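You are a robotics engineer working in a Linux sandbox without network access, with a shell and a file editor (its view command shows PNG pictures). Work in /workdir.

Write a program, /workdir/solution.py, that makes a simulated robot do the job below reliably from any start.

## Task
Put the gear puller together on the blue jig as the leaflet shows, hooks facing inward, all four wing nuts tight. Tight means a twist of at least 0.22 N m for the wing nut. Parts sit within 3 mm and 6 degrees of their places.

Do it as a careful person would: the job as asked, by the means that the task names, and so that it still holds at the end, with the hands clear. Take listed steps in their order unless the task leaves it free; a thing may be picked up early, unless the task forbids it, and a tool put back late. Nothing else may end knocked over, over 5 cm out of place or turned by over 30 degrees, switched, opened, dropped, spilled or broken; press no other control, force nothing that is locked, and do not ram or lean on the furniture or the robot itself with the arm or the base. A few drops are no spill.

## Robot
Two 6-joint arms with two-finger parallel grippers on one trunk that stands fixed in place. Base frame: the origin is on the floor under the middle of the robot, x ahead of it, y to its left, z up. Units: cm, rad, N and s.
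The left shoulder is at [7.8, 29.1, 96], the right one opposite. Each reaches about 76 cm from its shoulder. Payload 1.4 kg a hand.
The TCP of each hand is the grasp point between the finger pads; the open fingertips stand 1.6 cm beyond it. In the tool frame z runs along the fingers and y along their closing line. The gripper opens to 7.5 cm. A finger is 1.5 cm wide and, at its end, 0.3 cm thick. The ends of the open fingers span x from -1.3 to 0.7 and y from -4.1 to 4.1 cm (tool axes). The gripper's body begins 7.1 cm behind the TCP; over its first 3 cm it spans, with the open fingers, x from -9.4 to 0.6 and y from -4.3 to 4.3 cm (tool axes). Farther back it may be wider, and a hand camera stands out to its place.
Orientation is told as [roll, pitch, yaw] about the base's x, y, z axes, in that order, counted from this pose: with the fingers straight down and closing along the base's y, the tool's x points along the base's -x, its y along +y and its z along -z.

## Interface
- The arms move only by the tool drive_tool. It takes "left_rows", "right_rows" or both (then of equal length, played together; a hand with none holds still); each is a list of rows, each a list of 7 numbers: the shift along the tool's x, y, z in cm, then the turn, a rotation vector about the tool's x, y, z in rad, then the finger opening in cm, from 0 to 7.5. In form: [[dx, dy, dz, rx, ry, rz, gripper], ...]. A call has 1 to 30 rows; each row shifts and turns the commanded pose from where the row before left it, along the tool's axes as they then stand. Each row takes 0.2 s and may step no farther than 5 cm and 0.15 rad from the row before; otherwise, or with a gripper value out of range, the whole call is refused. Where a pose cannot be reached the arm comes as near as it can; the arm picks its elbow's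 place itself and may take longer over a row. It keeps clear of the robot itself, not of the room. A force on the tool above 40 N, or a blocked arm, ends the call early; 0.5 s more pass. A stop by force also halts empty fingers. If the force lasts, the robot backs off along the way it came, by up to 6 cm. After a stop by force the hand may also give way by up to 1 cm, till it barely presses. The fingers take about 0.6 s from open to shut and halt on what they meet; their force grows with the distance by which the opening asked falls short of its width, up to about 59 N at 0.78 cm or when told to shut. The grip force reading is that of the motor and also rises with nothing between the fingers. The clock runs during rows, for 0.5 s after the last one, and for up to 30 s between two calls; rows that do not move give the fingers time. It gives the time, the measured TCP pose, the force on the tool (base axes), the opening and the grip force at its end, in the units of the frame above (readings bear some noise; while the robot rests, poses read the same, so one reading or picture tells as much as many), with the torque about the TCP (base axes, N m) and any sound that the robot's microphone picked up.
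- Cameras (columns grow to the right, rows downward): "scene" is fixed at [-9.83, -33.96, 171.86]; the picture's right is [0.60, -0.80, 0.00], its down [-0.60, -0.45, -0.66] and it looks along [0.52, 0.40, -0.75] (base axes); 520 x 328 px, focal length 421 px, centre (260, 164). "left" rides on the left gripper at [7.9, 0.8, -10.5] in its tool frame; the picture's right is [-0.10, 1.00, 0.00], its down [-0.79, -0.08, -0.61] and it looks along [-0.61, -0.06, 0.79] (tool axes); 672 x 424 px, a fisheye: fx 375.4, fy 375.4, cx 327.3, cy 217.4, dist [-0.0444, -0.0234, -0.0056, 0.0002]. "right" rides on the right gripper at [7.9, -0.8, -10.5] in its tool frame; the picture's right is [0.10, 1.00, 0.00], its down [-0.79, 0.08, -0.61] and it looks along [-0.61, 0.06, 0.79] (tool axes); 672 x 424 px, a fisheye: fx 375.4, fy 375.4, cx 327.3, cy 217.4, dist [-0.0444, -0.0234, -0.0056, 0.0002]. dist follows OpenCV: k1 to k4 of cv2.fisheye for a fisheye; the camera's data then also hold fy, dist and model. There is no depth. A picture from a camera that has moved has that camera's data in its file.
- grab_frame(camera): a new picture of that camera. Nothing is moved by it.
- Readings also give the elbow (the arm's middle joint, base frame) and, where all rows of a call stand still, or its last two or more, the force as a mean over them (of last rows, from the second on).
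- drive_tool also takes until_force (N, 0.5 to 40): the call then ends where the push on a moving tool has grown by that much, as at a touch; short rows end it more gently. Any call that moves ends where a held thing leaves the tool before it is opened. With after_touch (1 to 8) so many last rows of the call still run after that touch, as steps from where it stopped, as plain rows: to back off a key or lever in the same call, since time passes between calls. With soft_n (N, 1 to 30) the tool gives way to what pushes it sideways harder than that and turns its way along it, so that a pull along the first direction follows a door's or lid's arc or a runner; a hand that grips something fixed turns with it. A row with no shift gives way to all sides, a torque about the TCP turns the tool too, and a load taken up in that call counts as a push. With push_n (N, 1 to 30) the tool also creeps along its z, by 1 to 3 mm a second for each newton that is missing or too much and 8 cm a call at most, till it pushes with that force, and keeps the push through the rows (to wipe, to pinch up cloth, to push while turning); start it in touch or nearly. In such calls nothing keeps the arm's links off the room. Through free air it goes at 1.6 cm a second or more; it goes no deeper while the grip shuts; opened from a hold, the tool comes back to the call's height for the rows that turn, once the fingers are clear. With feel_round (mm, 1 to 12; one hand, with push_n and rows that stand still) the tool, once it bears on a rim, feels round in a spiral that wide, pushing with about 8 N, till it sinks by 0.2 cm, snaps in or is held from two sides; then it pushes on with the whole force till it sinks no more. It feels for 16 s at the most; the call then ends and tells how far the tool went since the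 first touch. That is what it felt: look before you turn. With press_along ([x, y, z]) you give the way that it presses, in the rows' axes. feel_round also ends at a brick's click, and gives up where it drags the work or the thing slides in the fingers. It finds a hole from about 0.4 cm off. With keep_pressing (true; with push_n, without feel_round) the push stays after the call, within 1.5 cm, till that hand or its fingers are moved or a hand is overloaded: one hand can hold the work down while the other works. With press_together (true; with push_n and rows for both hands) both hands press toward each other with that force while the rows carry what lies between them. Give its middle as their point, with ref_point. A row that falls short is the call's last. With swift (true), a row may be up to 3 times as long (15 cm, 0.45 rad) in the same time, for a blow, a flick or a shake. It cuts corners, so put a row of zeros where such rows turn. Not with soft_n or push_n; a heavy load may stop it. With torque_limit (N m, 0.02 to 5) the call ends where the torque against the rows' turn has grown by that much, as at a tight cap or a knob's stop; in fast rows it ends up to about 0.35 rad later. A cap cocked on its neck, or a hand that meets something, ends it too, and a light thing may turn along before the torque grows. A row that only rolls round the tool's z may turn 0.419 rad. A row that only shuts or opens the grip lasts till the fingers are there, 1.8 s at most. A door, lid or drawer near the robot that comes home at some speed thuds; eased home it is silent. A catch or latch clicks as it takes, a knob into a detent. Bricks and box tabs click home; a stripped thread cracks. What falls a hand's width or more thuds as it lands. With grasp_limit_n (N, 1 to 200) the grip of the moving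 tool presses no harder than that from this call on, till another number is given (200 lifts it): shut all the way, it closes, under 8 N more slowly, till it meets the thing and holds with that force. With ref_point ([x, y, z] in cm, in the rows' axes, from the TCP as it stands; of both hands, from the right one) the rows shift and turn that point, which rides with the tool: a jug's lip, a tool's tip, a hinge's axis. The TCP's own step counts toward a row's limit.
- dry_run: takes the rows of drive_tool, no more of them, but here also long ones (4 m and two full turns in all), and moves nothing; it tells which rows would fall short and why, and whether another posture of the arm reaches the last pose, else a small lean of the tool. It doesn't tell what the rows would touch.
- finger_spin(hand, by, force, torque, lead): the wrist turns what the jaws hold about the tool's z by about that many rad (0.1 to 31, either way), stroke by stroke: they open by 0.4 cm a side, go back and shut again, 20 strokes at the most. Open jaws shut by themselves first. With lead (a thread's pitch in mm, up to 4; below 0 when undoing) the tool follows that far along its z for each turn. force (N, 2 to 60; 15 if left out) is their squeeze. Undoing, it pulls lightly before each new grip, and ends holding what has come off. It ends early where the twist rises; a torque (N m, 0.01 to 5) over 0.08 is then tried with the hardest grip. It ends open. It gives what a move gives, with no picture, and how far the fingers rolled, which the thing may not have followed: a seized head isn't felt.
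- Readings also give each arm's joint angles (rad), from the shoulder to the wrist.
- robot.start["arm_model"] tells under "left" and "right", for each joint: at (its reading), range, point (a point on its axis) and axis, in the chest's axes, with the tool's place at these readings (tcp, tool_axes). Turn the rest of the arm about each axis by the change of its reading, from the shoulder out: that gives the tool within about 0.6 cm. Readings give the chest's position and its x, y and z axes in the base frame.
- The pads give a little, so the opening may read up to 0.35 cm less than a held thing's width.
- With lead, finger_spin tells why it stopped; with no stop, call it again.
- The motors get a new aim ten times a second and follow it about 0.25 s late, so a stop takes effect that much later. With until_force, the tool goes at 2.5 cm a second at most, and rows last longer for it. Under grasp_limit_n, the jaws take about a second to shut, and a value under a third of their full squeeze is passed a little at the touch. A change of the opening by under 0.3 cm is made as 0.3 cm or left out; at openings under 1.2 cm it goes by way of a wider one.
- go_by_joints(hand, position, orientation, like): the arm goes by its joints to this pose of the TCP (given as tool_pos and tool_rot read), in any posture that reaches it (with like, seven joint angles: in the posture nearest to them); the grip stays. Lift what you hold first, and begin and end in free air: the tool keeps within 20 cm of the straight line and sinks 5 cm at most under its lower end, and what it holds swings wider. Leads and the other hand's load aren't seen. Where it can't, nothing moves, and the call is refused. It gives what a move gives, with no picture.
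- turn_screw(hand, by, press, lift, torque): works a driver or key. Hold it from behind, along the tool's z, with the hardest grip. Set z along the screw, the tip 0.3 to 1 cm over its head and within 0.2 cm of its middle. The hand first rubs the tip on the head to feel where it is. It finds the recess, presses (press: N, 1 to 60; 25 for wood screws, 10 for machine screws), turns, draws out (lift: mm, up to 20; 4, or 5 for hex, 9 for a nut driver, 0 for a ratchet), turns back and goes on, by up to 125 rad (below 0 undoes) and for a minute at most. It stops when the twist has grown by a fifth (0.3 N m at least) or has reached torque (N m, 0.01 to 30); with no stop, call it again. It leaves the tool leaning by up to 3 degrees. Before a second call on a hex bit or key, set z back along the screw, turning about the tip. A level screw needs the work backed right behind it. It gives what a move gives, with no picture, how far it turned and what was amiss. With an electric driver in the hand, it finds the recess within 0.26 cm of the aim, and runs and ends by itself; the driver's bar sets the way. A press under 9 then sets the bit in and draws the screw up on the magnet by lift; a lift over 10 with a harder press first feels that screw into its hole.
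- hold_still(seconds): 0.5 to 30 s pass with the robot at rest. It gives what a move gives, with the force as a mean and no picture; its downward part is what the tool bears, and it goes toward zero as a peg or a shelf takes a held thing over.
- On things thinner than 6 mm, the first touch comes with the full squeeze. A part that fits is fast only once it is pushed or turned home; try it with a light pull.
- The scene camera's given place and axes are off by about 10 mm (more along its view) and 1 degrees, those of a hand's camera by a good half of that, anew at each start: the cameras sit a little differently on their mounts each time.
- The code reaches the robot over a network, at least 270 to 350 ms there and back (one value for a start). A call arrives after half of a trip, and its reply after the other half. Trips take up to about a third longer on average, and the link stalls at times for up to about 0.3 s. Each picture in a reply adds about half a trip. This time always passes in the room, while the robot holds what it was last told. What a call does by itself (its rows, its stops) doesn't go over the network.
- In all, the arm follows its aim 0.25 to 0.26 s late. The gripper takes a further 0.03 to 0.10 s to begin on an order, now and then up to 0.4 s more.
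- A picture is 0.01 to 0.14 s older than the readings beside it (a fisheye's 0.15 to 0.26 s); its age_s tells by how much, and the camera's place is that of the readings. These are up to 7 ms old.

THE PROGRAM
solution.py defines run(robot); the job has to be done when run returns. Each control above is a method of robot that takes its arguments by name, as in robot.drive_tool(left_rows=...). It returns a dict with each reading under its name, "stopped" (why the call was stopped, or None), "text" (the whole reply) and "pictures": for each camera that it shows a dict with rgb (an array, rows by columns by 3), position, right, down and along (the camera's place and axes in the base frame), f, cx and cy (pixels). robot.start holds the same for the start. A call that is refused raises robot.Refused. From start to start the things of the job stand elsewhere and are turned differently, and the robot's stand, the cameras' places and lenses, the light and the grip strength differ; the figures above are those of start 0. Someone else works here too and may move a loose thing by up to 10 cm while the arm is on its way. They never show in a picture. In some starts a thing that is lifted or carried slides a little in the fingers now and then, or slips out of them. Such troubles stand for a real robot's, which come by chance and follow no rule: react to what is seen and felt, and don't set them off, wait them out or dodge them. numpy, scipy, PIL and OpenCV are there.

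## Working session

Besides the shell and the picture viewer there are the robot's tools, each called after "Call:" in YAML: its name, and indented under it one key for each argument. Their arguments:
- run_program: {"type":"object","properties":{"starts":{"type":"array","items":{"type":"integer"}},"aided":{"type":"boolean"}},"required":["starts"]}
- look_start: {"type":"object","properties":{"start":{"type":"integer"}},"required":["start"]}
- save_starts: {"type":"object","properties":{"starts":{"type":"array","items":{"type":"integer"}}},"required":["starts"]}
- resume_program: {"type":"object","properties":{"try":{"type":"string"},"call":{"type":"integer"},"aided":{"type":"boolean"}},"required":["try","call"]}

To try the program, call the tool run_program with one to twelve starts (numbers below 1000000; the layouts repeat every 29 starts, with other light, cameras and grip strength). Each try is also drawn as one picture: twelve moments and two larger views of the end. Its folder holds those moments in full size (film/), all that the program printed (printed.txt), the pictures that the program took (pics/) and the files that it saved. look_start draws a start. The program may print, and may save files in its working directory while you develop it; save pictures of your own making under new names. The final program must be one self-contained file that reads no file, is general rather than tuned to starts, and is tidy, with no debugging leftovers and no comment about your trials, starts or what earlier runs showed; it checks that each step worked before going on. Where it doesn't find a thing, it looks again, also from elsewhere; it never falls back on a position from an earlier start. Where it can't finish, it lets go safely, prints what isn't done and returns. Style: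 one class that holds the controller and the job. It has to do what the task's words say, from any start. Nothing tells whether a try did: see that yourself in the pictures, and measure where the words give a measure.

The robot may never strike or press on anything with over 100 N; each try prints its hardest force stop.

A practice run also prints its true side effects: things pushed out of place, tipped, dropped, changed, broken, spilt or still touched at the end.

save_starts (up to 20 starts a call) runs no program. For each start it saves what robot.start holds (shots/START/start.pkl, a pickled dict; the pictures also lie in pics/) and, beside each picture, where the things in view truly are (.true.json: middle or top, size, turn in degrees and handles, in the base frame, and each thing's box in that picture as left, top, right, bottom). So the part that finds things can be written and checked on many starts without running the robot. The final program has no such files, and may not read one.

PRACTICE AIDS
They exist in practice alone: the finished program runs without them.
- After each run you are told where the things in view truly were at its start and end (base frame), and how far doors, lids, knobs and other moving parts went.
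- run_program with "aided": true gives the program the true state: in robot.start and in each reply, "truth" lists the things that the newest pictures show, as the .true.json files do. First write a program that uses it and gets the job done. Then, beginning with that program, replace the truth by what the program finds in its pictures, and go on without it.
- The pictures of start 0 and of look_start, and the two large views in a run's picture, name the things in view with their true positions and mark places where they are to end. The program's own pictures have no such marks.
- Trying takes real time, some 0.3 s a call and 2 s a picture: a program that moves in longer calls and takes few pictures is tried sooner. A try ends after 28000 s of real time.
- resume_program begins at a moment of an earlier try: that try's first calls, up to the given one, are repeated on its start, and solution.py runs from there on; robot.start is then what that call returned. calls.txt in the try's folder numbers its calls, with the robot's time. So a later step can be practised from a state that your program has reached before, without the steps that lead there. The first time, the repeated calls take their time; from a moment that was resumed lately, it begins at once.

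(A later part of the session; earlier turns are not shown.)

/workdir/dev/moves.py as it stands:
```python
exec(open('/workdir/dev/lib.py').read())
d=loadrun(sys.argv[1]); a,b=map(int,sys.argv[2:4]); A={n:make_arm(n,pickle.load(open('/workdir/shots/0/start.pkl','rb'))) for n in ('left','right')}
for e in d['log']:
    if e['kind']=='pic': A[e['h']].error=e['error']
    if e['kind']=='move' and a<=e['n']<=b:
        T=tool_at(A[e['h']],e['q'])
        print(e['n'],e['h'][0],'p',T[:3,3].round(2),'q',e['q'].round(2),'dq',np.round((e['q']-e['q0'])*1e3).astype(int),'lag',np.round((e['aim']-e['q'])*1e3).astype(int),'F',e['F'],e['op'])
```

```bash
cd /workdir; grep -E 'proof|twisted False|shut|####' runs/027_start22/log.txt | tail -12 | cut -c1-150; echo; grep -vE 'identify|review|jig|STATE|slot' runs/029_start33/log.txt | awk '/######## seat 15/{p=1} p' | grep -vE 'swung|tap' | cut -c1-150 | head -90
```

```text
496 shut 1.88 1.80 29.90
503 shut 1.88 1.80 29.50
510 shut 1.88 1.77 30.20
519 shut 1.88 1.80 29.70
526 shut 1.88 1.77 30.40
533 shut 1.88 1.77 30.70
541 shut 1.88 1.77 30.40
550 shut 1.88 1.77 30.30
558 shut 1.88 1.80 30.20
560 twisted False -0.17 [0.09, -0.11, -0.01] [ -1.1   2.2  -0.2 | -0.1   0.0 -22.3]
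561 proof 0.42 [0.17, -0.07, 0.46] [ -1.5   2.1  -0.3 | -0.2   0.1 -25.1]
######## seat 16 nut t 1172.5 cpu 74

######## seat 15 nut t 2237.9 cpu 327
1142 === move nut nut left True 0.22 [48.6, 8.7, 73.9] 9.97 1.88 2237.90
1145 refit nut 0.75 [ -1.8   0.6   0.0 | -0.1  -0.0   1.1]
1154 reach 1.82 [ -0.1   0.8  -2.2 |  0.3  -0.0  -0.0]
1156 shut 1.88 1.77 55.50
1158 held nut 0.67 [ -0.5   0.3   0.4 | -0.2  -0.7   1.1] 1.77
1162 held nut 0.71 [ -0.0  -0.1  -0.0 |  0.1   1.9  -0.5] 1.77
1163 aimed [ -0.1  -1.3  13.7 |  0.0  -0.6  -0.4]
1168 twisted [ -0.1   0.4   6.3 | -1.0  -1.4 -163.5]
1170 wobble 0.28
1174 nut 0.78 [  0.1   0.1   7.5 | -0.1   0.1  61.2] off [  0.4  -0.2  -1.2 | -0.5  -1.3   0.4]
1174 stroke 0 left 12 1.88 1.30 10.34
1180 shut 1.88 4.24 33.10
1181 !! trouble a nut was missed
1189 nut 0.73 [  0.2  -0.2   8.2 |  0.0   0.2  -3.4] off [  0.1  -1.3  -0.8 | -0.2   0.3 -64.5]
1191 nut 0.78 [  0.2   0.0   8.8 | -0.1   0.2  -3.8] off [  0.0   0.2   0.5 | -0.2   0.0  -0.5]
1191 stroke 0 left 12 4.28 2.50 10.14
1196 shut 4.28 4.26 33.60
1197 twisted True -0.42 [0.02, -0.11, 0.09] [  0.7  -0.5  -0.7 | -0.0  -1.3 -179.3]
1200 nut 0.83 [  0.2  -0.0   7.2 |  0.1   0.2 177.6] off [  0.3   0.6  -2.7 | -0.9   0.1   0.4]
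1200 stroke 1 left 12 4.28 2.50 10.44
1204 shut 4.28 4.26 33.70
1205 twisted True -0.41 [0.05, -0.12, 0.09] [  0.5  -1.5  -0.8 |  0.0  -1.6 -179.3]
1208 nut 0.77 [  0.2   0.1   6.8 | -0.1   0.1   3.2] off [ -0.0  -0.1  -1.7 |  1.3  -0.1   4.6]
1208 stroke 2 left 12 4.28 2.50 10.38
1211 shut 4.28 4.26 32.70
1212 twisted True -0.41 [0.06, -0.17, 0.11] [  0.4  -0.0  -0.5 |  0.3  -0.9 -179.3]
1216 nut 0.82 [  0.0   0.0   6.2 |  0.1  -0.3 -172.6] off [  0.1   1.7  -2.2 | -0.8   0.1   3.3]
1216 stroke 3 left 12 4.28 2.50 10.25
1220 shut 4.28 4.26 30.80
1221 twisted True -0.42 [0.06, -0.03, 0.07] [  0.5  -0.2  -0.3 | -0.0  -1.1 -179.2]
1224 nut 0.77 [ -0.1   0.0   5.7 | -0.2  -0.2  12.3] off [ -0.8  -1.2  -2.2 |  0.7  -0.6   3.9]
1224 stroke 4 left 12 4.28 2.50 10.28
1228 shut 4.28 4.26 33.00
1229 twisted True -0.43 [0.11, 0.0, 0.09] [  2.4  -3.9  -0.4 |  0.8  -2.2 -179.4]
1232 nut 0.79 [  0.2   0.0   4.9 | -0.0  -0.3 -160.9] off [  0.5  -1.3  -0.5 | -1.5  -0.2   5.9]
1232 stroke 5 left 12 4.28 2.50 10.10
1235 shut 4.28 4.26 33.20
1236 twisted True -0.48 [0.07, -0.1, 0.07] [  0.2  -0.9  -0.3 | -0.1  -1.2 -179.0]
1240 nut 0.75 [  0.3   0.1   4.4 | -0.2   0.0  24.1] off [ -0.2   0.2  -2.1 |  0.6  -0.5   3.8]
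1240 stroke 6 left 11 1.88 1.30 10.27
1246 shut 1.88 1.77 33.10
1247 twisted True -0.41 [-0.1, -0.13, 0.08] [ -0.6  -0.9  -0.5 | -0.3  -0.8 -163.9]
1250 nut 0.76 [  0.1   0.1   4.4 | -0.1  -0.0  65.4] off [ -0.1   0.8  -1.1 | -1.2  -0.2 -155.0]
1250 stroke 7 left 11 1.88 0.80 10.16
1253 shut 1.88 1.79 29.80
1254 twisted True -0.45 [-0.02, -0.04, 0.08] [  0.7  -6.4  -0.6 | -0.1  -2.0 -164.4]
1257 nut 0.56 [ -0.0  -0.0   3.5 | -0.1   0.1 -90.0] off [ -2.8  -1.0  -1.4 | -0.7   1.6   8.6]
1257 stroke 8 left 12 1.88 0.80 10.29
1261 shut 1.88 1.79 32.90
1262 twisted True -0.46 [0.05, -0.02, 0.05] [ -0.1  -0.9  -0.7 | -0.4  -1.7 -178.9]
1266 nut 0.56 [ -0.3   0.1   2.5 | -0.3  -0.0 107.1] off [ -0.6   0.5  -1.8 | -0.4  -1.2  15.9]
1266 stroke 9 left 12 1.88 0.80 10.28
1270 shut 1.88 1.79 29.90
1272 twisted True -0.40 [0.09, -0.07, 0.09] [  2.8  -0.4   0.0 |  0.6  -1.2 -179.3]
1275 nut 0.75 [ -0.0   0.1   1.9 |  0.0   0.0 -58.6] off [ -0.0  -2.0  -1.3 |  0.0   1.2  13.7]
1275 stroke 10 left 12 1.88 1.30 10.30
1280 !! trouble the fingers did not get round a nut
1288 nut 0.76 [ -0.1  -0.4   2.1 |  0.1  -0.1  11.5] off [  0.4  -1.0  -1.0 | -0.2  -0.2  70.1]
1290 nut 0.82 [ -0.0  -0.2   2.6 | -0.1   0.0  11.0] off [  0.1   0.2   0.5 | -0.1   0.2  -0.5]
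1290 stroke 0 left 12 4.28 2.50 9.96
1294 shut 4.28 4.26 33.20
1296 twisted True -0.41 [0.11, -0.12, 0.05] [  0.1  -1.4  -0.3 | -0.1  -1.3 -179.5]
1299 nut 0.77 [ -0.3   0.1   1.1 |  0.2  -0.4 -167.6] off [  0.6  -0.3  -2.6 | -0.5   0.5   0.8]
1299 stroke 1 left 12 4.28 2.50 10.10
1303 shut 4.28 4.24 34.10
1305 twisted True -0.40 [0.1, -0.08, 0.07] [  0.8  -0.8  -0.6 |  0.3  -1.3 -179.5]
1308 nut 0.75 [  0.2   0.1   0.4 | -0.2   0.0  22.2] off [ -0.5  -0.4  -0.5 |  0.7  -0.1   9.3]
1308 stroke 2 left 12 4.28 2.50 9.94
1312 shut 4.28 4.26 33.30
!! 1313 drive_tool stopped in row 25 (left hand): the torque grew by the amount asked; the commanded pose is now the measured one []
1314 twisted False -0.17 [0.03, 0.08, 0.02] [  1.8  -1.2  -0.4 | -0.3  -0.8 -119.6]
1315 proof -0.77 [0.14, 0.04, 0.44] [  3.0  -1.0  -0.4 | -0.3  -1.3 -122.1]
1316 proof -0.74 [0.08, 0.09, 0.45] [  3.3  -2.1  -0.3 | -0.3  -1.6 -124.9]
1317 proof -0.70 [0.08, 0.04, 0.37] [  3.8  -3.0  -0.3 | -0.2  -2.0 -128.0]
1318 proof -0.55 [0.04, -0.05, 0.24] [  4.4  -3.2  -0.4 | -0.2  -2.5 -131.9]
1322 nut 0.67 [ -0.0  -0.2   0.5 |  0.3  -0.0 -97.4] off [ -0.0  -4.9  -0.6 | -0.8   2.1  12.1]
1322 stroke 3 left 12 1.88 0.80 10.17
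1328 shut 1.88 1.77 32.70
!! 1329 drive_tool stopped in row 8 (left hand): the torque grew by the amount asked; the commanded pose is now the measured one []
1330 twisted False -0.19 [0.01, -0.21, 0.0] [  0.7   0.6  -1.1 | -0.5   0.0 -28.0]
1331 proof -0.88 [-0.01, -0.18, 0.54] [  0.5  -0.0  -0.7 | -0.6   0.1 -30.1]
1332 proof -0.88 [0.03, -0.24, 0.61] [  0.6   0.2  -0.6 | -0.7   0.0 -32.1]
1333 proof -0.88 [0.06, -0.3, 0.61] [  0.6   1.0  -0.6 | -0.8   0.0 -34.0]
1334 proof -0.94 [0.04, -0.28, 0.65] [  0.4   1.7  -1.0 | -1.1   0.1 -35.5]
1337 nut 0.70 [  0.2  -0.3  -0.5 |  0.1   0.1  75.0] off [  2.6   0.7  -1.2 | -1.2  -0.4 -152.1]
1337 stroke 4 left 12 1.88 0.80 9.87
1342 shut 1.88 1.77 32.30
!! 1343 drive_tool stopped in row 8 (left hand): the torque grew by the amount asked; the commanded pose is now the measured one []
1344 twisted False -0.22 [-0.03, -0.27, 0.11] [  0.0  -0.5   0.1 | -0.9   0.1 -26.9]
```

```bash
cd /workdir; python3 dev/moves.py 029_start51 944 951; python3 dev/moves.py 029_start51 978 984; grep -E '####|STATE' runs/029_start51/log.txt | tail -4; grep -vE 'identify|review|jig|STATE|slot' runs/029_start51/log.txt | grep -E 'proof' | awk '{print $3}' | sort -n | tail -5
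```

```text
944 r p [46.66 -0.42 80.99] q [ 0.65  1.13  0.74  1.28  1.24 -1.71] dq [ 1 -1 -9 12  0  0] lag [-1 -2 -2 -4  1  0] F [4.5, 3.2, 0.5] 1.78
946 r p [46.25 -0.36 80.93] q [0.7  0.92 1.15 0.78 1.82 0.67] dq [  55 -211  413 -500  572 2387] lag [0 0 0 0 0 2] F [0.0, -1.0, 0.6] 1.78
947 r p [46.24 -0.39 80.85] q [0.7  0.94 1.12 0.82 1.83 0.73] dq [  2  18 -32  38  19  56] lag [  1  34 -11  29  28  53] F [-5.3, -4.2, 0.3] 1.78
948 r p [46.25 -0.41 80.83] q [0.71 0.95 1.09 0.86 1.85 0.79] dq [  3  17 -32  37  20  54] lag [ -1  35 -14  31  21  55] F [-5.6, -5.2, 1.5] 1.8
949 r p [46.2  -0.35 80.85] q [0.71 0.97 1.06 0.89 1.87 0.84] dq [  3  13 -26  31  14  51] lag [  0  41 -24  40  25  58] F [-6.3, -5.9, 0.9] 1.78
950 r p [46.22 -0.36 80.85] q [0.71 0.98 1.03 0.93 1.88 0.89] dq [  3  18 -35  39  17  51] lag [ -2  37 -17  34  20  58] F [-6.3, -5.5, 1.5] 1.78
951 r p [46.24 -0.26 80.99] q [0.71 0.98 1.03 0.93 1.89 0.89] dq [ 1 -1 -3  2  0  1] lag [ 1 -4 -7  4 -2 -2] F [-0.4, 0.3, -0.3] 5.39
978 r p [46.74 -0.67 81.32] q [ 0.67  1.05  0.88  1.12  1.33 -1.36] dq [-2 -1  1  0 -4  0] lag [  1  -1 -10   4   2   0] F [-0.5, 0.8, 0.2] 4.27
980 r p [46.67 -0.58 81.27] q [ 0.67  1.03  0.91  1.08  1.34 -1.27] dq [  2 -14  30 -40   4  82] lag [0 0 1 0 0 3] F [0.2, 0.1, 0.2] 4.27
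981 r p [46.68 -0.48 81.23] q [ 0.67  1.02  0.93  1.05  1.35 -1.2 ] dq [  2 -10  21 -32   7  70] lag [ -1  -3  16 -19  22  42] F [5.6, 4.6, 3.8] 4.25
982 r p [46.61 -0.37 81.18] q [ 0.67  1.02  0.95  1.02  1.35 -1.13] dq [  1  -7  17 -27   3  73] lag [  1  -5  19 -21  29  37] F [2.1, 1.7, 1.2] 4.22
STATE s15 696
######## seat 15 nut t 1245.7 cpu 72
STATE s16 817
######## seat 16 nut t 1541.9 cpu 76
0.38
0.38
0.41
0.41
0.56
```

```bash
cd /workdir; grep -vE 'identify|review|jig|STATE|slot' runs/029_start37/log.txt | awk '/######## seat 7/{p=1} p' | cut -c1-170 | head -24; echo ======32; grep -vE 'identify|review|jig|STATE|slot' runs/029_start32/log.txt | grep -E '===|!!|####|shut' | cut -c1-140 | tail -n +8 | head -90
```

```text
######## seat 7 jaw t 709.8 cpu 73
403 === move jaw jaw left False 34.11 [70.0, 43.8, 75.6] 40.54 2.59 709.80
406 refit jaw 0.68 [  0.3  -3.3   0.6 | -0.2  -0.3   0.2]
415 reach 0.94 [ -0.7  -0.8   0.6 |  0.7  -0.7  -0.0]
416 shut 2.59 2.54 58.40
418 held jaw 0.81 [ -0.1   1.6   1.8 |  3.0  -0.8  -0.1] 2.52
436 === move jaw jaw left True 18.14 [40.8, 68.4, 74.5] 40.72 0.85 763.90
439 refit jaw 0.88 [  0.5  -0.5   0.5 |  0.5  -0.0   1.1]
446 reach 1.67 [ -0.2  -1.9  -2.1 |  1.3   1.2   0.4]
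448 shut 0.85 0.81 59.30
450 held jaw 0.27 [  1.5  -0.3  -5.5 | -0.2   1.7   0.3] 0.81
450 !! trouble a jaw sits wrongly in the fingers
471 !! trouble no jaw is at hand
507 === move jaw jaw left True 19.61 [41.5, 69.4, 74.5] 40.10 0.85 870.70
510 refit jaw 0.85 [  2.3  -1.1   0.6 |  0.5  -0.5   1.7]
517 reach 4.95 [ -5.5  -4.0  -3.2 |  1.5   0.0   0.0]
517 !! trouble the fingers did not get round a jaw
525 !! trouble no jaw is at hand
597 !! trouble no jaw is at hand
END 1044.8 cpu 125.099883444
======32
223 === move bolt bolt right True 1.17 [28.0, -32.9, 74.0] 30.18 1.00 414.50
231 shut 1.00 0.85 54.50
######## seat 3 bolt t 449.6 cpu 42
244 === move bolt bolt right True 2.56 [70.5, -30.1, 73.9] 40.04 1.00 449.60
256 shut 1.00 0.83 53.40
######## seat 4 link t 506.1 cpu 43
274 === move link link right False 5.08 [59.0, -28.3, 75.6] 20.03 2.40 506.10
287 shut 2.40 2.31 54.60
303 === move link link right False 5.90 [59.0, -34.1, 75.7] 20.02 2.40 558.20
311 shut 2.40 2.30 53.90
!! 314 drive_tool stopped in row 11 (right hand): the held thing left the tool; the commanded pose is now the measured one []
315 !! trouble a link slipped
323 === move link link right False 6.52 [59.3, -22.4, 75.5] 20.06 2.40 595.70
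331 shut 2.40 2.30 53.80
347 === move link link right False 6.53 [59.2, -16.5, 75.5] 25.15 2.40 643.30
362 shut 2.40 2.31 53.90
544 === move link washer right False 7.67 [43.4, -16.5, 75.6] 5.00 2.20 976.00
556 shut 2.20 2.08 54.20
570 === move link link left True 0.38 [27.8, 17.9, 75.6] -4.75 2.40 1026.00
575 !! trouble a link is not where it was
!! 590 drive_tool stopped in row 9 (right hand): the arm was blocked; the commanded pose is now the measured one []
765 !! trouble no way was found to bring a link to its place
913 === move link link left True 2.42 [29.4, 17.5, 74.1] 35.20 2.40 1667.10
925 shut 2.40 2.33 53.60
994 !! trouble a link would not go into its place
1175 === move link link left True 1.68 [43.1, 27.4, 75.6] 14.05 2.40 2138.40
1187 shut 2.40 2.33 54.50
######## seat 5 link t 2185.5 cpu 242
1201 === move link link right True 2.75 [40.8, -14.7, 74.9] 20.24 2.40 2185.50
1213 shut 2.40 2.31 54.40
######## seat 6 yoke t 2228.2 cpu 243
1226 === move yoke yoke left True 0.49 [50.8, 50.6, 75.6] 20.06 1.31 2228.20
1239 shut 1.31 1.36 54.10
######## seat 7 jaw t 2284.2 cpu 246
1256 === move jaw jaw left True 5.10 [36.6, 41.4, 75.3] -24.93 1.75 2284.20
1267 shut 1.75 2.08 53.90
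1268 !! trouble a jaw was missed
1346 === move jaw jaw left False 6.39 [36.6, 41.4, 75.3] 5.12 1.75 2441.90
1354 shut 1.75 1.77 53.50
1368 === move jaw jaw left True 2.46 [39.7, 56.4, 74.6] 35.08 1.75 2483.70
1379 shut 1.75 1.76 53.70
######## seat 8 jaw t 2523.8 cpu 268
1393 === move jaw jaw left True 0.21 [28.0, 41.3, 75.5] 5.00 1.75 2523.80
1401 shut 1.75 1.77 54.00
######## seat 9 link t 2598.8 cpu 270
1435 !! trouble no way was found to bring a link to its place
1531 === move link link left True 1.51 [29.0, 5.7, 74.0] 15.09 2.40 2763.10
1544 shut 2.40 2.30 54.30
######## seat 10 link t 2809.1 cpu 296
1556 !! trouble no way was found to bring a link to its place
1704 !! trouble no way was found to bring a link to its place
!! 1765 drive_tool stopped in row 10 (right hand): the arm was blocked; the commanded pose is now the measured one []
1852 !! trouble no way was found to bring a link to its place
```

```bash
cd /workdir; grep -vE 'jig|STATE' runs/029_start32/log.txt | awk '$1>=287 && $1<=347 || $1>=362 && $1<=375 || $1>=540 && $1<=600' | grep -vE 'slot|review' | cut -c1-150 | head -70; python3 dev/pic.py 029_start32:289,302,306,317,322,573 460 1 all
```

```text
287 shut 2.40 2.31 54.60
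289 held link 0.89 [ -1.5  -0.1  -0.2 | -0.4   0.2  -0.2] 2.31
303 identify [28.8  5. ] ['link t0 m0.70 r2.46', 'link t0 m0.70 r2.48']
303 identify [ 45.2 -14.2] []
303 identify [49.6 26.2] []
303 identify [56.8  2.2] []
303 === move link link right False 5.90 [59.0, -34.1, 75.7] 20.02 2.40 558.20
308 refit link 0.91 [  2.1   1.5   0.6 |  0.0  -0.3   0.1]
310 reach 0.41 [ -0.4   0.1   0.2 | -0.0  -0.0   0.1]
311 shut 2.40 2.30 53.90
313 held link 0.89 [ -0.7  -0.1  -0.3 |  0.1   0.1   0.2] 2.30
315 !! trouble a link slipped
323 identify [ 40.4 -15. ] ['link t0 m0.84 r3.00', 'link t0 m0.84 r3.01']
323 identify [27.2 23. ] []
323 identify [55.6 13.4] []
323 identify [37.2 22.6] []
323 === move link link right False 6.52 [59.3, -22.4, 75.5] 20.06 2.40 595.70
326 refit link 0.87 [  1.1   0.7   1.1 |  0.1  -0.7  -0.0]
330 reach 0.84 [ -0.6  -0.6  -0.8 | -0.1  -0.2   0.3]
331 shut 2.40 2.30 53.80
333 held link 0.89 [ -2.0  -0.1   0.3 | -0.3   0.6   0.2] 2.30
347 === move link link right False 6.53 [59.2, -16.5, 75.5] 25.15 2.40 643.30
362 shut 2.40 2.31 53.90
364 held link 0.90 [ -1.3  -0.1   0.1 | -0.1   0.3  -0.5] 2.31
544 identify [28.  19.8] ['link* t3 m0.43 r0.98', 'link* t1 m0.59 r1.57']
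544 identify [58.4  1.4] []
544 identify [58.   8.2] []
544 === move link washer right False 7.67 [43.4, -16.5, 75.6] 5.00 2.20 976.00
549 refit washer 0.70 [ -1.3   0.2  -0.0 | -0.0  -0.0   0.4]
555 reach 0.93 [ -0.4  -0.3   1.2 |  0.4   0.2   0.4]
556 shut 2.20 2.08 54.20
558 held washer 0.72 [  0.1  -0.3  -0.5 | -1.5  -0.5  -0.1] 2.08
570 identify [27.6 20.2] ['link* t19 m0.53 r0.54', 'link* t18 m0.48 r0.24']
570 identify [ 44.8 -33. ] []
570 identify [ 58.8 -16.2] []
570 identify [56.8  4.2] []
570 identify [55.2 13.4] []
570 identify [39.6 22.6] []
570 identify [44.  21.8] []
570 identify [58.4 15. ] ['washer* t19 m0.47 r0.22', 'washer* t19 m0.00 r0.00']
570 identify [ 58.4 -15.8] []
570 identify [54. 13.] []
570 identify [56.4 13. ] ['washer t0 m0.26 r0.11', 'washer t0 m0.28 r0.12']
570 identify [ 43.6 -31.8] []
570 identify [ 45.2 -32.6] []
570 identify [57.2 -3.8] ['washer* t22 m0.60 r0.23', 'washer* t23 m0.68 r0.31']
570 identify [53.6 17.8] []
570 identify [55.6 19. ] []
570 identify [56.8  5.4] []
570 identify [59.6 -3.4] ['washer* t18 m0.35 r0.13', 'washer* t18 m0.02 r0.00']
570 identify [57.2  3.4] []
570 identify [58.8  7.4] []
570 identify [58. 21.] []
570 identify [55.6  4.2] []
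570 identify [39.2 23. ] ['washer* t18 m0.16 r0.03', 'washer* t19 m0.24 r0.21']
570 identify [43.6 23. ] []
570 identify [ 58.8 -25.4] []
570 identify [ 26.4 -35.8] []
570 identify [ 58.8 -23.8] []
570 identify [55.6  1.8] []
570 identify [58.8  4.6] []
570 identify [41.2 23. ] ['washer* t19 m0.45 r0.14', 'washer* t20 m0.25 r0.21']
570 identify [42.8 20.6] []
570 === move link link left True 0.38 [27.8, 17.9, 75.6] -4.75 2.40 1026.00
575 refit link 0.16 [  1.4  17.7   0.0 |  1.9  -0.4   5.4]
575 !! trouble a link is not where it was
583 identify [27.6 20.2] ['link t0 m0.53 r1.64', 'link t0 m0.52 r1.61']
583 identify [ 50.8 -17. ] ['link* t21 m0.19 r0.09', 'link* t22 m0.41 r0.29']
583 identify [ 52.4 -26.2] []
583 identify [ 47.2 -28.2] []
```

View /workdir/tmp/a.png

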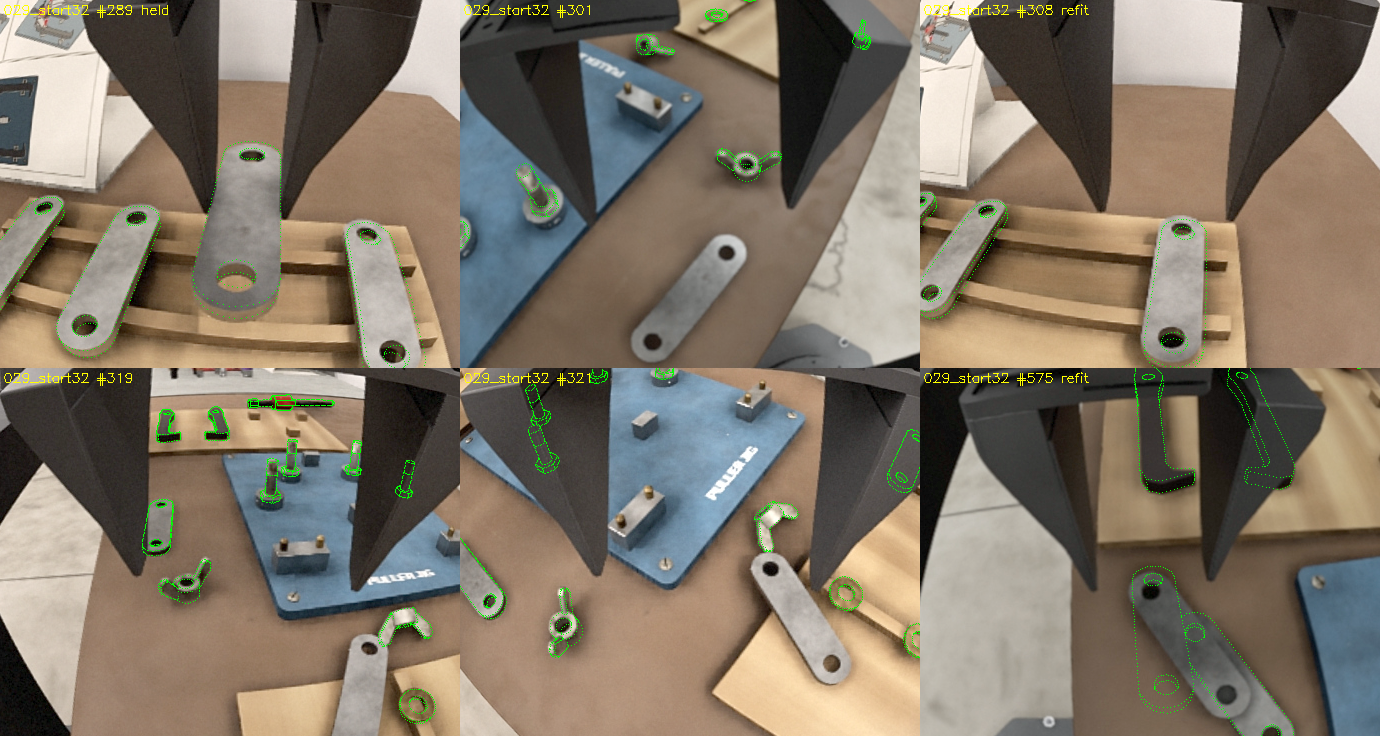

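```bash
cd /workdir; cat src/e_see.py
```

```text
    # ------------------------------------------------------------ finding the things

    def best_views(self, views, point, count):
        """The nearest views that show a point, from different sides."""
        chosen = []
        around = point + np.vstack([np.eye(3), -np.eye(3)]) * 1.2
        shown = [sample(view.usable, pixels_of(view, around), cv2.INTER_NEAREST).mean() for view in views]
        for k in np.argsort([np.linalg.norm(view.pose[:3, 3] - point) + 60 * (1 - part) for view, part in zip(views, shown)]):
            sight = unit(views[k].pose[:3, 3] - point)
            if shown[k] > 0.3 and len(chosen) < count and all(sight @ unit(view.pose[:3, 3] - point) < 0.99 for view in chosen):
                chosen.append(views[k])
        return chosen

    def chart(self, views):
        """Finds the table's top, the leaflet and the boards."""
        shade = floor_plan(views, TABLE, tint)
        shade = np.clip(shade - np.median(shade[inside(self.jig.pose, (40, 110))]), 0.03, 0.2)
        edge = best_line((np.roll(shade, 2, 0) - np.roll(shade, -2, 0)) * inside(self.jig.pose @ frame(-24 * X), (16, 110)))
        foot = best_patch((np.roll(shade, -3, 0) - np.roll(shade, 3, 0)) * inside(self.jig.pose @ frame(22 * X), (19, 80)) * 6, (2.4, 42), TABLE)[0]
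        self.leaflet = foot @ frame(axes=turn(0.3 * Y)) @ frame((4, 0, 13))
        self.boxes = self.stand + [(self.leaflet, np.array([4, 21.2, 15]))]
        self.top = ((CELLS - edge[:2, 3]) @ edge[:2, 0] > 0.5) & inside(self.jig.pose, (68, 119)) & ~inside(foot @ frame(10 * X), (21, 42.6))
        pale = floor_plan(views, BOARD, paleness)
        wood = self.top & ~inside(self.jig.pose, np.add(JIG_SIZE, 1))
        pale = np.clip((pale - np.median(pale[wood])) / 0.06, -0.5, 1.5) * wood
        found = []
        for _ in BOARDS:
            start = best_patch(pale, BOARD_SIZE, BOARD)[0]
            pale[inside(start, BOARD_SIZE)] = 0
            near = self.best_views(views, start[:3, 3], 5)
            fits = {kind: max((settle(near, shape, start @ spin, start, np.array([0.6, 0.6, 0.1, 0.003, 0.003, 0.03]), (), (9, 7, 5, 4, 3, 2.5))
                               for spin in spins(2)), key=lambda fit: fit.match) for kind, shape in BOARDS.items()}
            found.append(fits)
        found.sort(key=lambda fits: fits['board'].match - fits['rack'].match)
        self.fixtures[1:] = [Item(kind=kind, shape=shape, pose=fits[kind].pose) for (kind, shape), fits in zip(BOARDS.items(), found)]
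        self.note('boards', [[round(fit.match, 2) for fit in fits.values()] for fits in found])
        self.heights = np.full(CELLS.shape[:2], TABLE)
        for fixture in self.fixtures:
            size, height = (JIG_SIZE, PLATE) if fixture is self.jig else (BOARD_SIZE, BOARD)
            self.boxes.append((fixture.pose @ frame(-Z), np.r_[size, 2] / 2))
            self.heights[inside(fixture.pose, size)] = height
            points = carry(level(*fixture.pose[:2, 3], height, heading(fixture.pose)), fixture.shape.cloud)
            np.maximum.at(self.heights, cell_of(points), points[:, 2])

    def strangeness(self, view):
        """How surely each pixel shows something that lies on the table, and how much it counts."""
        shade = cv2.GaussianBlur(tint(colours(view)), (0, 0), 0.6)
        pixels = np.moveaxis(np.indices(shade.shape)[::-1], 0, -1)
        low = ground(view, pixels, TABLE)
        high = low + (view.pose[:3, 3] - low) * (PLATE - TABLE) / (view.pose[2, 3] - TABLE)
        plate = inside(self.jig.pose, np.add(JIG_SIZE, -0.5), high)
        wood = self.top[cell_of(low)] & ~inside(self.jig.pose, np.add(JIG_SIZE, 0.6), high) & ~inside(self.jig.pose, np.add(JIG_SIZE, 0.6), low)
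        weight = view.usable * (plate | wood)
        plain = wood & (view.usable > 0) & (shade < -0.15) & (shade > -0.75)
        filled = np.where(plain, shade, np.median(shade[plain]) if plain.any() else -0.35)
        usual = cv2.medianBlur(np.uint8(-250 * filled), 51) / -250
        value = np.maximum(np.where(plate, (0.42 - shade) / 0.2, (shade - usual - 0.05) / 0.1), (-0.8 - shade) / 0.2)
        verdict = np.dstack([np.clip(value, 0, 1), weight]).astype(np.float32)
        paint(verdict, view, carry(self.leaflet, list(product((-4.3, 0), (-21.2, -7, 7, 21.2), (-13, 0, 15)))), (0, 0), 2)
        for thing in [self.jig] + self.parts:
            self.explain(view, verdict, thing)
        return verdict

    def explain(self, view, verdict, thing):
        if thing.pose is not None:
            for part in thing.shape.prisms[thing is self.jig:]:
                paint(verdict, view, carry(thing.pose, part.corners), (0, 0), 2)

    def guesses(self, kind, seed, views, verdicts):
        """The poses in which a part, resting at a seed point, best fills what is strange there, and how far each may lean."""
        shape, chance, count = KINDS[kind].shape, np.random.default_rng(0), 120
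        size = np.ptp(shape.cloud, axis=0).max()
        step, corner = 0.15 + size / 60, np.r_[seed - 0.8 * size - 0.5, TABLE]
        grid = np.moveaxis(np.indices(np.ceil(np.array([1.6 * size + 1, 1.6 * size + 1, 6]) / step).astype(int)), 0, -1)
        volume = gather(views, verdicts, grid * step + corner, 0.15)
        points = thin(shape.cloud, 0.35 + size / 25)
        middle, floor, found = points.mean(0), ndimage.minimum_filter(self.heights, 2), []
        uneven = np.ptp(self.heights[np.linalg.norm(CELLS - seed, axis=-1) < 0.6 * size]) > 0.3
        for rest, sway in product(KINDS[kind].rests, [KINDS[kind].sway] if kind == 'yoke' else [0, KINDS[kind].sway][:1 + uneven]):
            states = np.c_[np.tile(seed, (12, 1)), np.arange(12) * np.pi / 6, np.zeros((12, 2))]
            noise = np.array([0, 0, 0.2, sway, sway * min(1, 6 / size)])
            for shrink in (1, 1, 0.6, 0.4, 0.25, 0.15):
                tried = (states[:, None] + chance.normal(size=(12, count, 5)) * noise * shrink * (np.arange(count) > 0)[:, None]).reshape(-1, 5)
                axes = Rotation.from_euler('ZYX', tried[:, 2:]).as_matrix() @ rest
                world = (points - middle) @ axes.transpose(0, 2, 1)
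                if not noise[0]:
                    tried[:, :2] -= world[np.arange(len(tried)), chance.integers(len(points), size=len(tried)), :2]
                    noise[:2] = 0.25 + size / 25
                world[..., :2] += tried[:, None, :2]
                rise = np.max(floor[cell_of(world)] - world[..., 2], 1)
                world[..., 2] += rise[:, None]
                fill = ndimage.map_coordinates(volume, np.moveaxis((world - corner) / step, -1, 0), order=1).mean(1)
                best = np.arange(12) * count + fill.reshape(12, count).argmax(1)
                states = tried[best]
            poses = []
            for k in best[np.argsort(-fill[best])]:
                pose = frame((*tried[k, :2], rise[k]), axes[k]) @ frame(-middle)
                if len(poses) < 2 and all(likeness(kind, pose, other) > 0.08 * size for other in poses):
                    poses.append(pose)
                    found.append((fill[k], pose, sway))
        least = max(0.75 * max(fill for fill, _, _ in found), 0.4 if size > 6 else 0.3)
        return [(pose, sway) for fill, pose, sway in found if fill > least]

    def silhouette(self, views, verdicts, shape, pose):
        """The share of a shape's silhouettes that is strange, and that part's mean area less the rest's."""
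        strange, whole, shown = 0, 1e-6, 1e-6
        for view, verdict in zip(views, verdicts):
            mask = np.zeros(view.usable.shape, np.uint8)
            for part in shape.prisms:
                paint(mask, view, carry(pose, part.corners), 1)
            value, weight = verdict[cv2.erode(mask, np.ones((2, 2), np.uint8)) > 0].T
            area = (np.linalg.norm(view.pose[:3, 3] - pose[:3, 3]) / view.lens.f) ** 2
            strange, whole, shown = strange + value @ weight * area, whole + weight.sum() * area, shown + weight.sum() / max(len(weight), 1)
        return strange / whole, (strange - 0.5 * (whole - strange)) / shown

    def identify(self, kinds, seed, views, verdicts):
        """The part that best accounts for something strange at a seed point."""
        def some(point, count):
            chosen = self.best_views(views, point, count)
            return chosen, [verdicts[views.index(view)] for view in chosen]

        def rate(kind, pose, sway, turns=None):
            shape, pivot, lean = KINDS[kind].shape, carry(pose, KINDS[kind].middle), 0.01 + 0.5 * sway
            near, spread = some(pivot, 4), np.array([0.3, 0.3, 0.1 + lean, lean, lean, 0.3])
            if turns is None:
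                fit = settle(near[0], shape, pose, frame(pivot), spread, others, (8, 6, 5, 4, 3, 2.5, 2.5) if shape.radius > 5 else (4, 3, 3, 2.5, 2.5))
            else:
                fit = refit(near[0], shape, pose, pivot, spread, others, 7.5, turns / shape.radius)
            share, area = self.silhouette(*near, shape, fit.pose)
            return Item(kind=kind, pose=fit.pose, sway=sway, merit=fit.match * min(share + 0.35, 1),
                        rank=fit.match ** 1.5 * max(area, 0.2) ** 0.5 * (0.85 if sway else 1))

        wide, others = some(np.r_[seed, self.heights[cell_of(seed)] + 1], 7), self.others(views[0], None)
        fits = []
        for kind in kinds if len(wide[0]) > 1 else ():
            rough = [rate(kind, pose, sway) for pose, sway in self.guesses(kind, seed, *wide)]
            best = max(rough, key=lambda fit: fit.rank, default=None)
            fits += [best, rate(kind, best.pose, best.sway, np.arange(-2, 3) * 0.4)] if best and best.merit > 0.15 else []
        self.note('identify', seed.round(1), ['%s%s t%d m%.2f r%.2f' % (fit.kind, '*' * (fit.sway > 0), np.degrees(np.arccos(fit.pose[2, 2])), fit.merit, fit.rank) for fit in fits])
        return max(fits, key=lambda fit: fit.rank, default=None)

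    def missing(self, kind):
        return KINDS[kind].count - sum(part.kind == kind for part in self.parts)

    def find_parts(self, views, least=0.3):
        """Finds the parts that are not yet known: on the rack, then anywhere, the big ones first."""
        def add(found):
            self.parts.append(Item(kind=found.kind, shape=KINDS[found.kind].shape, pose=found.pose, sway=found.sway, grip=None, seat=None,
                                   merit=found.merit))
            for view, verdict in zip(views, verdicts):
                self.explain(view, verdict, self.parts[-1])

        verdicts = [self.strangeness(view) for view in views]
        for kind, slot in SLOTS:
            pose = self.fixtures[1].pose @ slot
            if self.missing(kind) and all(np.linalg.norm(part.pose[:3, 3] - pose[:3, 3]) > 1.5 for part in self.parts):
                fit = settle(self.best_views(views, pose[:3, 3], 4), KINDS[kind].shape, pose, pose, np.array([0.2, 0.2, 0.05, 0.01, 0.01, 0.03]),
                             self.others(views[0], None), (4, 3, 2.5))
                self.note('slot', kind, fit.match)
                if fit.match > 0.45:
                    add(Item(kind=kind, pose=fit.pose, sway=0, merit=fit.match))
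        for kinds, area in ((['yoke'], 6), (['jaw', 'link'], 9), (['bolt', 'nut', 'washer'], 0.6)):
            if not any(map(self.missing, kinds)):
                continue
            if kinds == ['yoke']:
                plan = floor_plan(views, TABLE + 2.5, lambda rgb: tint(rgb) < -0.9) * self.top
            else:
                plan = np.max([gather(views, verdicts, np.dstack([CELLS, self.heights + rise]), 0.15) for rise in (0.4, 1.2)], 0)
            plan = cv2.GaussianBlur(plan, (0, 0), area ** 0.5)
            peaks, fits = np.argwhere((plan == ndimage.maximum_filter(plan, 5)) & (plan > 0.25)), []
            for peak in peaks[np.argsort(-plan[tuple(peaks.T)])][:24]:
                seed = CELLS[tuple(peak)]
                if all(np.linalg.norm(carry(fit.pose, KINDS[fit.kind].shape.cloud)[:, :2] - seed, axis=1).min() > 0.9 for fit in fits):
                    fit = self.identify([kind for kind in kinds if self.missing(kind)], seed, views, verdicts)
                    fits += [fit] if fit and fit.merit > least else []
            for fit in sorted(fits, key=lambda fit: -fit.merit):
                middle = middle_of(fit)
                if self.missing(fit.kind) and all(np.linalg.norm((carry(part.pose, part.shape.cloud) - middle) * (1, 1, 0.3), axis=1).min() > 0.7 for part in self.parts):
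                    add(fit)
```

```bash
cd /workdir; grep -h '!! [0-9]' runs/029_start42/log.txt runs/029_start32/log.txt | cut -c1-260; python3 dev/moves.py 029_start32 584 592;  python3 dev/moves.py 029_start32 1760 1767; cat > dev/taps.py <<'E'
import re,sys,glob,collections,numpy as np
res=collections.defaultdict(list)
for f in sorted(glob.glob(f'/workdir/runs/{sys.argv[1]}_start*/log.txt')):
    kind=None;taps=[]
    for l in open(f):
        w=l.split()
        if len(w)>4 and w[1]=='===': kind=w[4];arm=w[5];taps=[];done=False
        elif len(w)>1 and w[1] in('tap','shaken'): taps.append((w[1],[float(x) for x in re.findall(r'-?\d+\.\d',l)][:3]))
        elif len(w)>1 and w[1]=='sunk' and not done:
            done=True;res[kind].append((f[-15:-8],w[0],arm[0],len([t for t in taps if t[0]=='tap']),taps[-1][0][0],[float(x) for x in re.findall(r'-?\d+\.\d',l)][:2],np.mean([t[1][:2] for t in taps],0).round(1).tolist()))
        elif 'would not go' in l: res[kind].append((f[-15:-8],w[0],arm[0],99 if not done else 98,'-',None,np.mean([t[1] for t in taps],0).round(1).tolist()))
for k,v in res.items():
    print(k,len(v),'taps',sorted(x[3] for x in v),'by shake',sum(x[4]=='s' for x in v))
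    for a in 'lr':
        ok=np.array([x[5]+x[6] for x in v if x[5] and x[2]==a])
        if len(ok): print('   ',a,'sunk xy, mean tap xy',ok.mean(0).round(1),ok.std(0).round(1))
    print('   fails',[(x[0],x[1],x[3],x[6]) for x in v if x[3]>90])
E
python3 dev/taps.py 029
```

```text
!! 372 drive_tool stopped in row 3 (left hand): the force on the tool passed its limit at 40 N (the readings are from after the stop); the commanded pose is now the measured one []
!! 979 drive_tool stopped in row 2 (left hand): the held thing left the tool; the commanded pose is now the measured one []
!! 314 drive_tool stopped in row 11 (right hand): the held thing left the tool; the commanded pose is now the measured one []
!! 590 drive_tool stopped in row 9 (right hand): the arm was blocked; the commanded pose is now the measured one []
!! 1765 drive_tool stopped in row 10 (right hand): the arm was blocked; the commanded pose is now the measured one []
584 l p [ 22.88  50.74 100.64] q [-0.81  0.    1.7   1.25  1.57  0.  ] dq [-1246   101  -744   674   278   857] lag [ -5  17 -22  21  19  21] F [-1.6, -2.4, -3.1] 7.5
586 r p [ 52.17 -17.77  84.04] q [ 0.19  0.82  1.22  1.    1.35 -0.85] dq [ 996  835 -487 -250 -219 -847] lag [  4  27 -25 -19 -19 -17] F [-5.1, -1.1, -0.7] 7.5
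588 r p [ 53.31 -17.21  83.65] q [ 0.21  1.18  0.56  1.43  1.57 -0.05] dq [  18  363 -663  426  226  798] lag [ 6  1 10  0 21 20] F [4.5, -0.1, 1.0] 7.5
592 r p [ 28.25 -50.15 101.52] q [-0.8  -0.01  1.7   1.25  1.57 -0.  ] dq [-1025  -826   412   258  -222  -750] lag [ -6 -15  18  18 -22 -19] F [2.6, -1.4, 2.0] 7.5
1761 r p [ 59.92 -35.58  83.07] q [-0.16  0.91  1.14  0.74  1.58 -0.05] dq [ 110 -283  552 -429  393  838] lag [  2 -41 -12 -31  20  20] F [1.4, -1.1, -2.0] 7.47
1763 r p [ 62.1  -32.79  82.97] q [-0.05  1.23  0.5   1.22  1.96  0.79] dq [ 110  323 -634  485  385  848] lag [  5 -12  21  -8  23  21] F [0.2, -0.7, 0.2] 7.47
1767 r p [ 37.7  -49.75  92.53] q [-0.58  0.44  1.5   1.18  1.54 -0.46] dq [-202 -401  514  -56   99   36] lag [ -6 -35  22   6  20  15] F [4.6, -1.9, 0.3] 7.47
bolt 36 taps [1, 1, 1, 1, 1, 1, 1, 1, 1, 1, 1, 1, 1, 1, 2, 2, 2, 2, 2, 3, 3, 3, 4, 5, 6, 6, 6, 7, 9, 9, 10, 12, 99, 99, 99, 99] by shake 20
    l sunk xy, mean tap xy [ 0.3 -0.1  0.3  0.1] [0.6 0.9 0.6 0.8]
    r sunk xy, mean tap xy [ 0.3  0.9 -0.   0.1] [1.5 0.8 0.8 0.5]
   fails [('start29', '223', 99, [1.1, -0.5, 6.7]), ('start29', '382', 99, [-0.9, -0.5, 4.2]), ('start48', '222', 99, [-1.1, 0.3, 4.2]), ('start48', '388', 99, [-1.1, -0.2, 4.7])]
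link 30 taps [1, 1, 1, 1, 1, 1, 1, 1, 1, 1, 1, 1, 1, 1, 1, 1, 1, 1, 1, 1, 1, 1, 1, 1, 1, 1, 1, 1, 1, 99] by shake 4
    l sunk xy, mean tap xy [-0.3  0.6 -2.   0.3] [0.9 1.2 2.  1.3]
    r sunk xy, mean tap xy [-1.  -0.5 -1.8 -1.5] [0.7 0.7 1.5 1.6]
   fails [('start32', '994', 99, [2.3, -1.7, 38.4])]
yoke 8 taps [1, 1, 1, 1, 1, 1, 1, 2] by shake 3
    l sunk xy, mean tap xy [-0.3 -0.3 -0.8 -0.1] [0.8 1.2 0.4 0.5]
    r sunk xy, mean tap xy [ 0.5 -2.4 -2.4 -2.9] [0. 0. 0. 0.]
   fails []
jaw 22 taps [1, 1, 1, 1, 1, 1, 1, 1, 1, 1, 1, 1, 1, 1, 2, 2, 2, 5, 98, 98, 98, 98] by shake 1
    l sunk xy, mean tap xy [-0.2 -0.8 -1.4  1. ] [0.8 1.3 1.2 1.2]
    r sunk xy, mean tap xy [-1.3 -0.8 -1.7 -0.3] [1.4 1.3 2.6 0.5]
   fails [('start48', '619', 98, [0.8, 0.5, 29.1]), ('start48', '742', 98, [1.0, 0.4, 29.2]), ('start48', '859', 98, [-0.3, -0.2, 27.1]), ('start51', '484', 98, [-0.5, 0.3, 24.8])]
washer 25 taps [1, 1, 1, 1, 1, 1, 1, 1, 1, 1, 1, 2, 2, 3, 3, 4, 5, 6, 7, 8, 14, 19, 99, 99, 99] by shake 12
    l sunk xy, mean tap xy [ 0.7  0.1 -0.1  0.3] [0.8 1.  0.7 0.7]
    r sunk xy, mean tap xy [ 0.7 -0.2 -0.2 -0.5] [1.2 1.  0.9 0.6]
   fails [('start29', '882', 99, [-1.0, 0.8, 10.4]), ('start29', '985', 99, [-0.0, -0.3, 9.7]), ('start48', '1090', 99, [-1.0, 0.3, 9.8])]
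```

```bash
cd /workdir; f(){ grep -vE 'identify|review|STATE|slot' runs/029_start$1/log.txt | awk -v a=$2 -v b=$3 '$1>=a && $1<=b' | cut -c1-130; }; f 48 150 190; echo; f 29 315 345; echo; f 48 540 580; echo; f 51 420 445
```

```text
152 refit bolt 0.73 [  3.7   2.2  -0.1 |  0.0  -0.1  -0.7]
160 reach 0.87 [ -1.3   0.7   0.1 |  0.1  -0.0   0.0]
161 shut 1.00 0.82 56.60
163 held bolt 0.57 [  2.3   0.2   0.7 |  1.0  -4.6   0.6] 0.82
167 held bolt 0.61 [ -1.2  -0.6   0.8 | -1.8   3.5   0.1] 0.82
167 jig 0.81 [  0.3   0.5  -0.6]
168 aimed [  0.1   0.8  11.2 | -0.1   0.2   0.1]
169 tap [ -3.2   1.8   4.3 | -0.3   1.1   0.4]
170 shaken [ -2.7  -0.6   4.4 | -0.2   1.1  -0.5]
171 tap [ -1.3   0.8   5.3 | -0.2   0.7   0.1]
172 shaken [ -1.5   2.5   4.2 |  0.0   0.8  -0.5]
173 tap [ -1.3   0.0   4.8 | -0.5   0.7  -0.2]
174 shaken [ -1.2  -2.2   4.3 | -1.1   0.7  -0.8]
175 tap [ -1.3   0.1   4.8 | -0.8   0.7  -0.2]
176 shaken [ -2.6  -2.3   4.1 | -0.7   1.1  -0.7]
178 held bolt 0.62 [ -0.4  -0.2   0.3 | -0.0   0.4  -0.0] 0.82
178 jig 0.81 [  1.6   0.2  -0.4]
179 aimed [ -0.8  -0.1   8.7 | -0.0   0.8   0.3]
180 tap [ -1.9   1.8   4.5 | -0.0   1.2   0.4]
181 shaken [ -2.1   2.0   4.5 |  0.1   1.3  -0.3]
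182 tap [ -2.5  -1.6   4.4 | -0.6   1.4  -0.2]
183 shaken [ -2.6  -1.8   4.4 | -0.7   1.5  -0.7]
184 tap [ -0.8  -2.8   4.5 | -0.6   1.1  -0.3]
185 shaken [ -1.8  -0.1   4.6 | -0.5   1.3  -0.2]
186 tap [  0.3   0.2   3.9 | -0.2   1.0  -0.3]
187 shaken [ -0.6   1.5   3.9 | -0.1   1.1  -0.5]
189 held bolt 0.62 [ -0.6  -0.2   0.3 | -0.1   0.4  -0.2] 0.82
189 jig 0.81 [  3.5   0.5   0.6]

315 shut 1.00 0.81 59.30
317 held bolt 0.67 [  0.2  -0.6   0.7 | -0.0   0.1  -0.1] 0.81
321 held bolt 0.73 [  0.2  -0.3  -0.1 |  0.1   0.3   0.0] 0.81
321 jig 0.86 [ -0.5  -0.6  -0.1]
322 aimed [  0.4   1.4  11.1 | -0.8  -0.3  -0.4]
323 tap [  0.2   0.4   4.5 | -1.4  -0.3  -0.1]
324 shaken [ -0.6   1.0   4.5 | -1.5  -0.4   0.5]
325 tap [  0.8  -0.5   4.5 | -1.5  -0.4   0.0]
326 shaken [  1.2  -0.5   4.6 | -1.7  -0.7   0.4]
327 tap [ -1.8   1.2   4.5 | -1.6  -0.4   0.2]
328 shaken [ -0.0   0.2   4.8 | -1.7  -0.5   0.6]
329 tap [  1.1  -1.3   4.8 | -1.8  -0.4   0.1]
330 shaken [  1.0  -1.0   4.7 | -1.9  -0.5   0.4]
332 held bolt 0.72 [  0.0  -0.1  -0.0 | -0.2   0.3   0.2] 0.84
332 jig 0.86 [  0.6  -0.2   0.5]
335 aimed [ -0.2  -0.7  11.9 | -0.7  -0.0  -0.2]
336 tap [ -1.8   1.3   4.0 | -0.9  -0.2   0.4]
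337 shaken [ -1.8   1.4   3.9 | -1.0  -0.2   0.8]
338 tap [ -1.1  -0.7   3.8 | -1.2  -0.0   0.0]
339 shaken [ -1.7   0.2   4.0 | -1.3  -0.2   0.4]
340 tap [ -1.3  -0.0   4.0 | -1.2  -0.2   0.2]
341 shaken [ -1.0  -0.2   4.1 | -1.2  -0.2   0.3]
342 tap [ -1.0  -0.1   4.0 | -1.3  -0.3   0.1]
343 shaken [ -1.3   0.5   4.1 | -1.4  -0.5   0.6]
345 held bolt 0.73 [ -0.0  -0.0   0.0 | -0.1   0.2  -0.0] 0.84
345 jig 0.85 [  0.2   0.0   0.5]

540 reach 0.93 [  1.1   0.3  -0.7 | -0.2   0.3   0.4]
541 shut 1.75 1.77 56.90
543 held jaw 0.73 [ -0.2  -0.1  -1.8 |  3.0  -3.8  -0.2] 1.77
547 held jaw 0.74 [  0.2  -1.6  -1.3 |  0.0  -0.8  -0.0] 1.77
547 jig 0.65 [ -0.2  -0.5  -1.1]
548 aimed [ -0.1   0.1  32.3 | -0.3  -0.8  -0.1]
549 tap [ -0.3   0.5  25.8 |  0.1  -0.2  -0.2]
550 shaken [ -0.4   0.7  25.1 | -0.3  -0.0  -0.6]
551 tap [ -0.4  -1.0  25.1 | -0.6  -0.1  -0.2]
552 shaken [ -1.0  -0.9  24.9 | -0.3   0.0  -1.0]
553 tap [ -1.1   0.3  25.0 |  0.1  -0.1  -0.2]
554 shaken [  0.1   1.5  24.8 |  0.0  -0.2  -0.6]
555 tap [ -0.7  -0.2  25.9 | -0.3  -0.2  -0.2]
556 shaken [ -1.0   0.0  24.8 | -0.4   0.1  -1.0]
558 held jaw 0.74 [  0.2  -0.8  -0.8 | -0.5  -0.3  -0.1] 1.77
558 jig 0.67 [  0.2  -0.1  -1.5]
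560 aimed [  1.3   0.2  32.6 |  0.2   0.1   0.3]
561 tap [ -2.6  -0.4  23.9 |  0.2   1.7  -0.2]
562 sunk [  0.1  -2.5   4.1 | -1.0   1.3   0.1]
563 sunk [  0.0  -2.6   4.1 | -1.0   1.3   0.1]
564 sunk [  0.0  -2.9   4.0 | -1.0   1.3   0.1]
565 sunk [  0.0  -2.4   4.0 | -1.0   1.3   0.2]
567 held jaw 0.74 [  0.1  -0.7   0.7 |  1.2   0.0  -0.0] 1.76
567 jig 0.69 [ -0.1   0.4  -0.8]
568 aimed [ -1.1  -0.2  31.8 | -0.1   0.4  -0.0]
569 tap [  1.1  -0.2  30.8 |  0.1  -0.1  -0.1]
570 shaken [  1.2   0.5  31.0 |  0.2   0.2  -0.8]
571 tap [  1.8  -0.0  30.8 | -0.0   0.0  -0.1]
572 shaken [  1.6   0.3  31.0 |  0.0   0.2  -0.9]
573 tap [  2.6   1.2  30.9 |  0.2  -0.2   0.1]
574 shaken [  2.4   1.7  30.6 |  0.3   0.0  -0.6]
576 held jaw 0.77 [ -0.1  -0.4  -0.3 | -0.3   0.1   0.1] 1.76
576 jig 0.66 [ -0.7  -0.5  -0.9]
577 aimed [  0.4  -1.1  30.6 |  0.2   0.6   0.1]
578 tap [ -1.2   0.2  24.4 |  0.6   1.5   0.1]
579 sunk [  0.5  -3.2   3.7 | -1.0   1.2   0.6]
580 sunk [  0.8  -3.2   3.7 | -1.1   1.1   0.5]

421 held jaw 0.74 [  0.0  -0.0  -1.2 | -1.3   0.1  -0.1] 1.76
421 jig 0.74 [  0.1   0.8   2.9]
424 aimed [ -0.9   1.5  33.5 | -0.9   1.1   0.7]
425 tap [  2.2   1.1  28.4 | -1.5   0.7   0.2]
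426 shaken [  1.2   2.2  28.4 | -1.6   0.6   0.7]
428 held jaw 0.74 [ -0.0   0.1   0.3 |  0.4   0.0   0.1] 1.76
428 jig 0.73 [  0.3  -0.1   3.1]
431 aimed [  1.1   1.2  30.0 | -0.5   0.5   0.3]
432 tap [ -2.9  -2.2  18.5 | -1.7   1.7   0.2]
433 sunk [ -4.1  -3.1   6.0 | -2.2   2.3  -0.5]
434 sunk [ -3.6  -2.4   5.5 | -2.5   2.1  -1.0]
435 sunk [ -2.4  -3.2   5.2 | -2.7   1.9  -1.4]
436 sunk [ -2.2  -2.5   4.9 | -2.9   1.8  -1.6]
438 held jaw 0.73 [  0.1  -0.1  -0.4 | -0.7   0.0  -0.1] 1.76
438 jig 0.74 [  0.7  -0.1   2.4]
441 aimed [  0.6   0.4  33.9 | -0.5  -0.0   0.1]
442 tap [ -1.4   2.8  28.3 | -0.3   0.5   0.4]
443 shaken [ -0.9   1.9  28.4 | -0.3   0.3   0.8]
444 tap [  2.0   1.2  29.1 | -0.2   0.1  -0.0]
445 shaken [  0.8   2.9  28.7 | -0.3   0.0   0.6]
```

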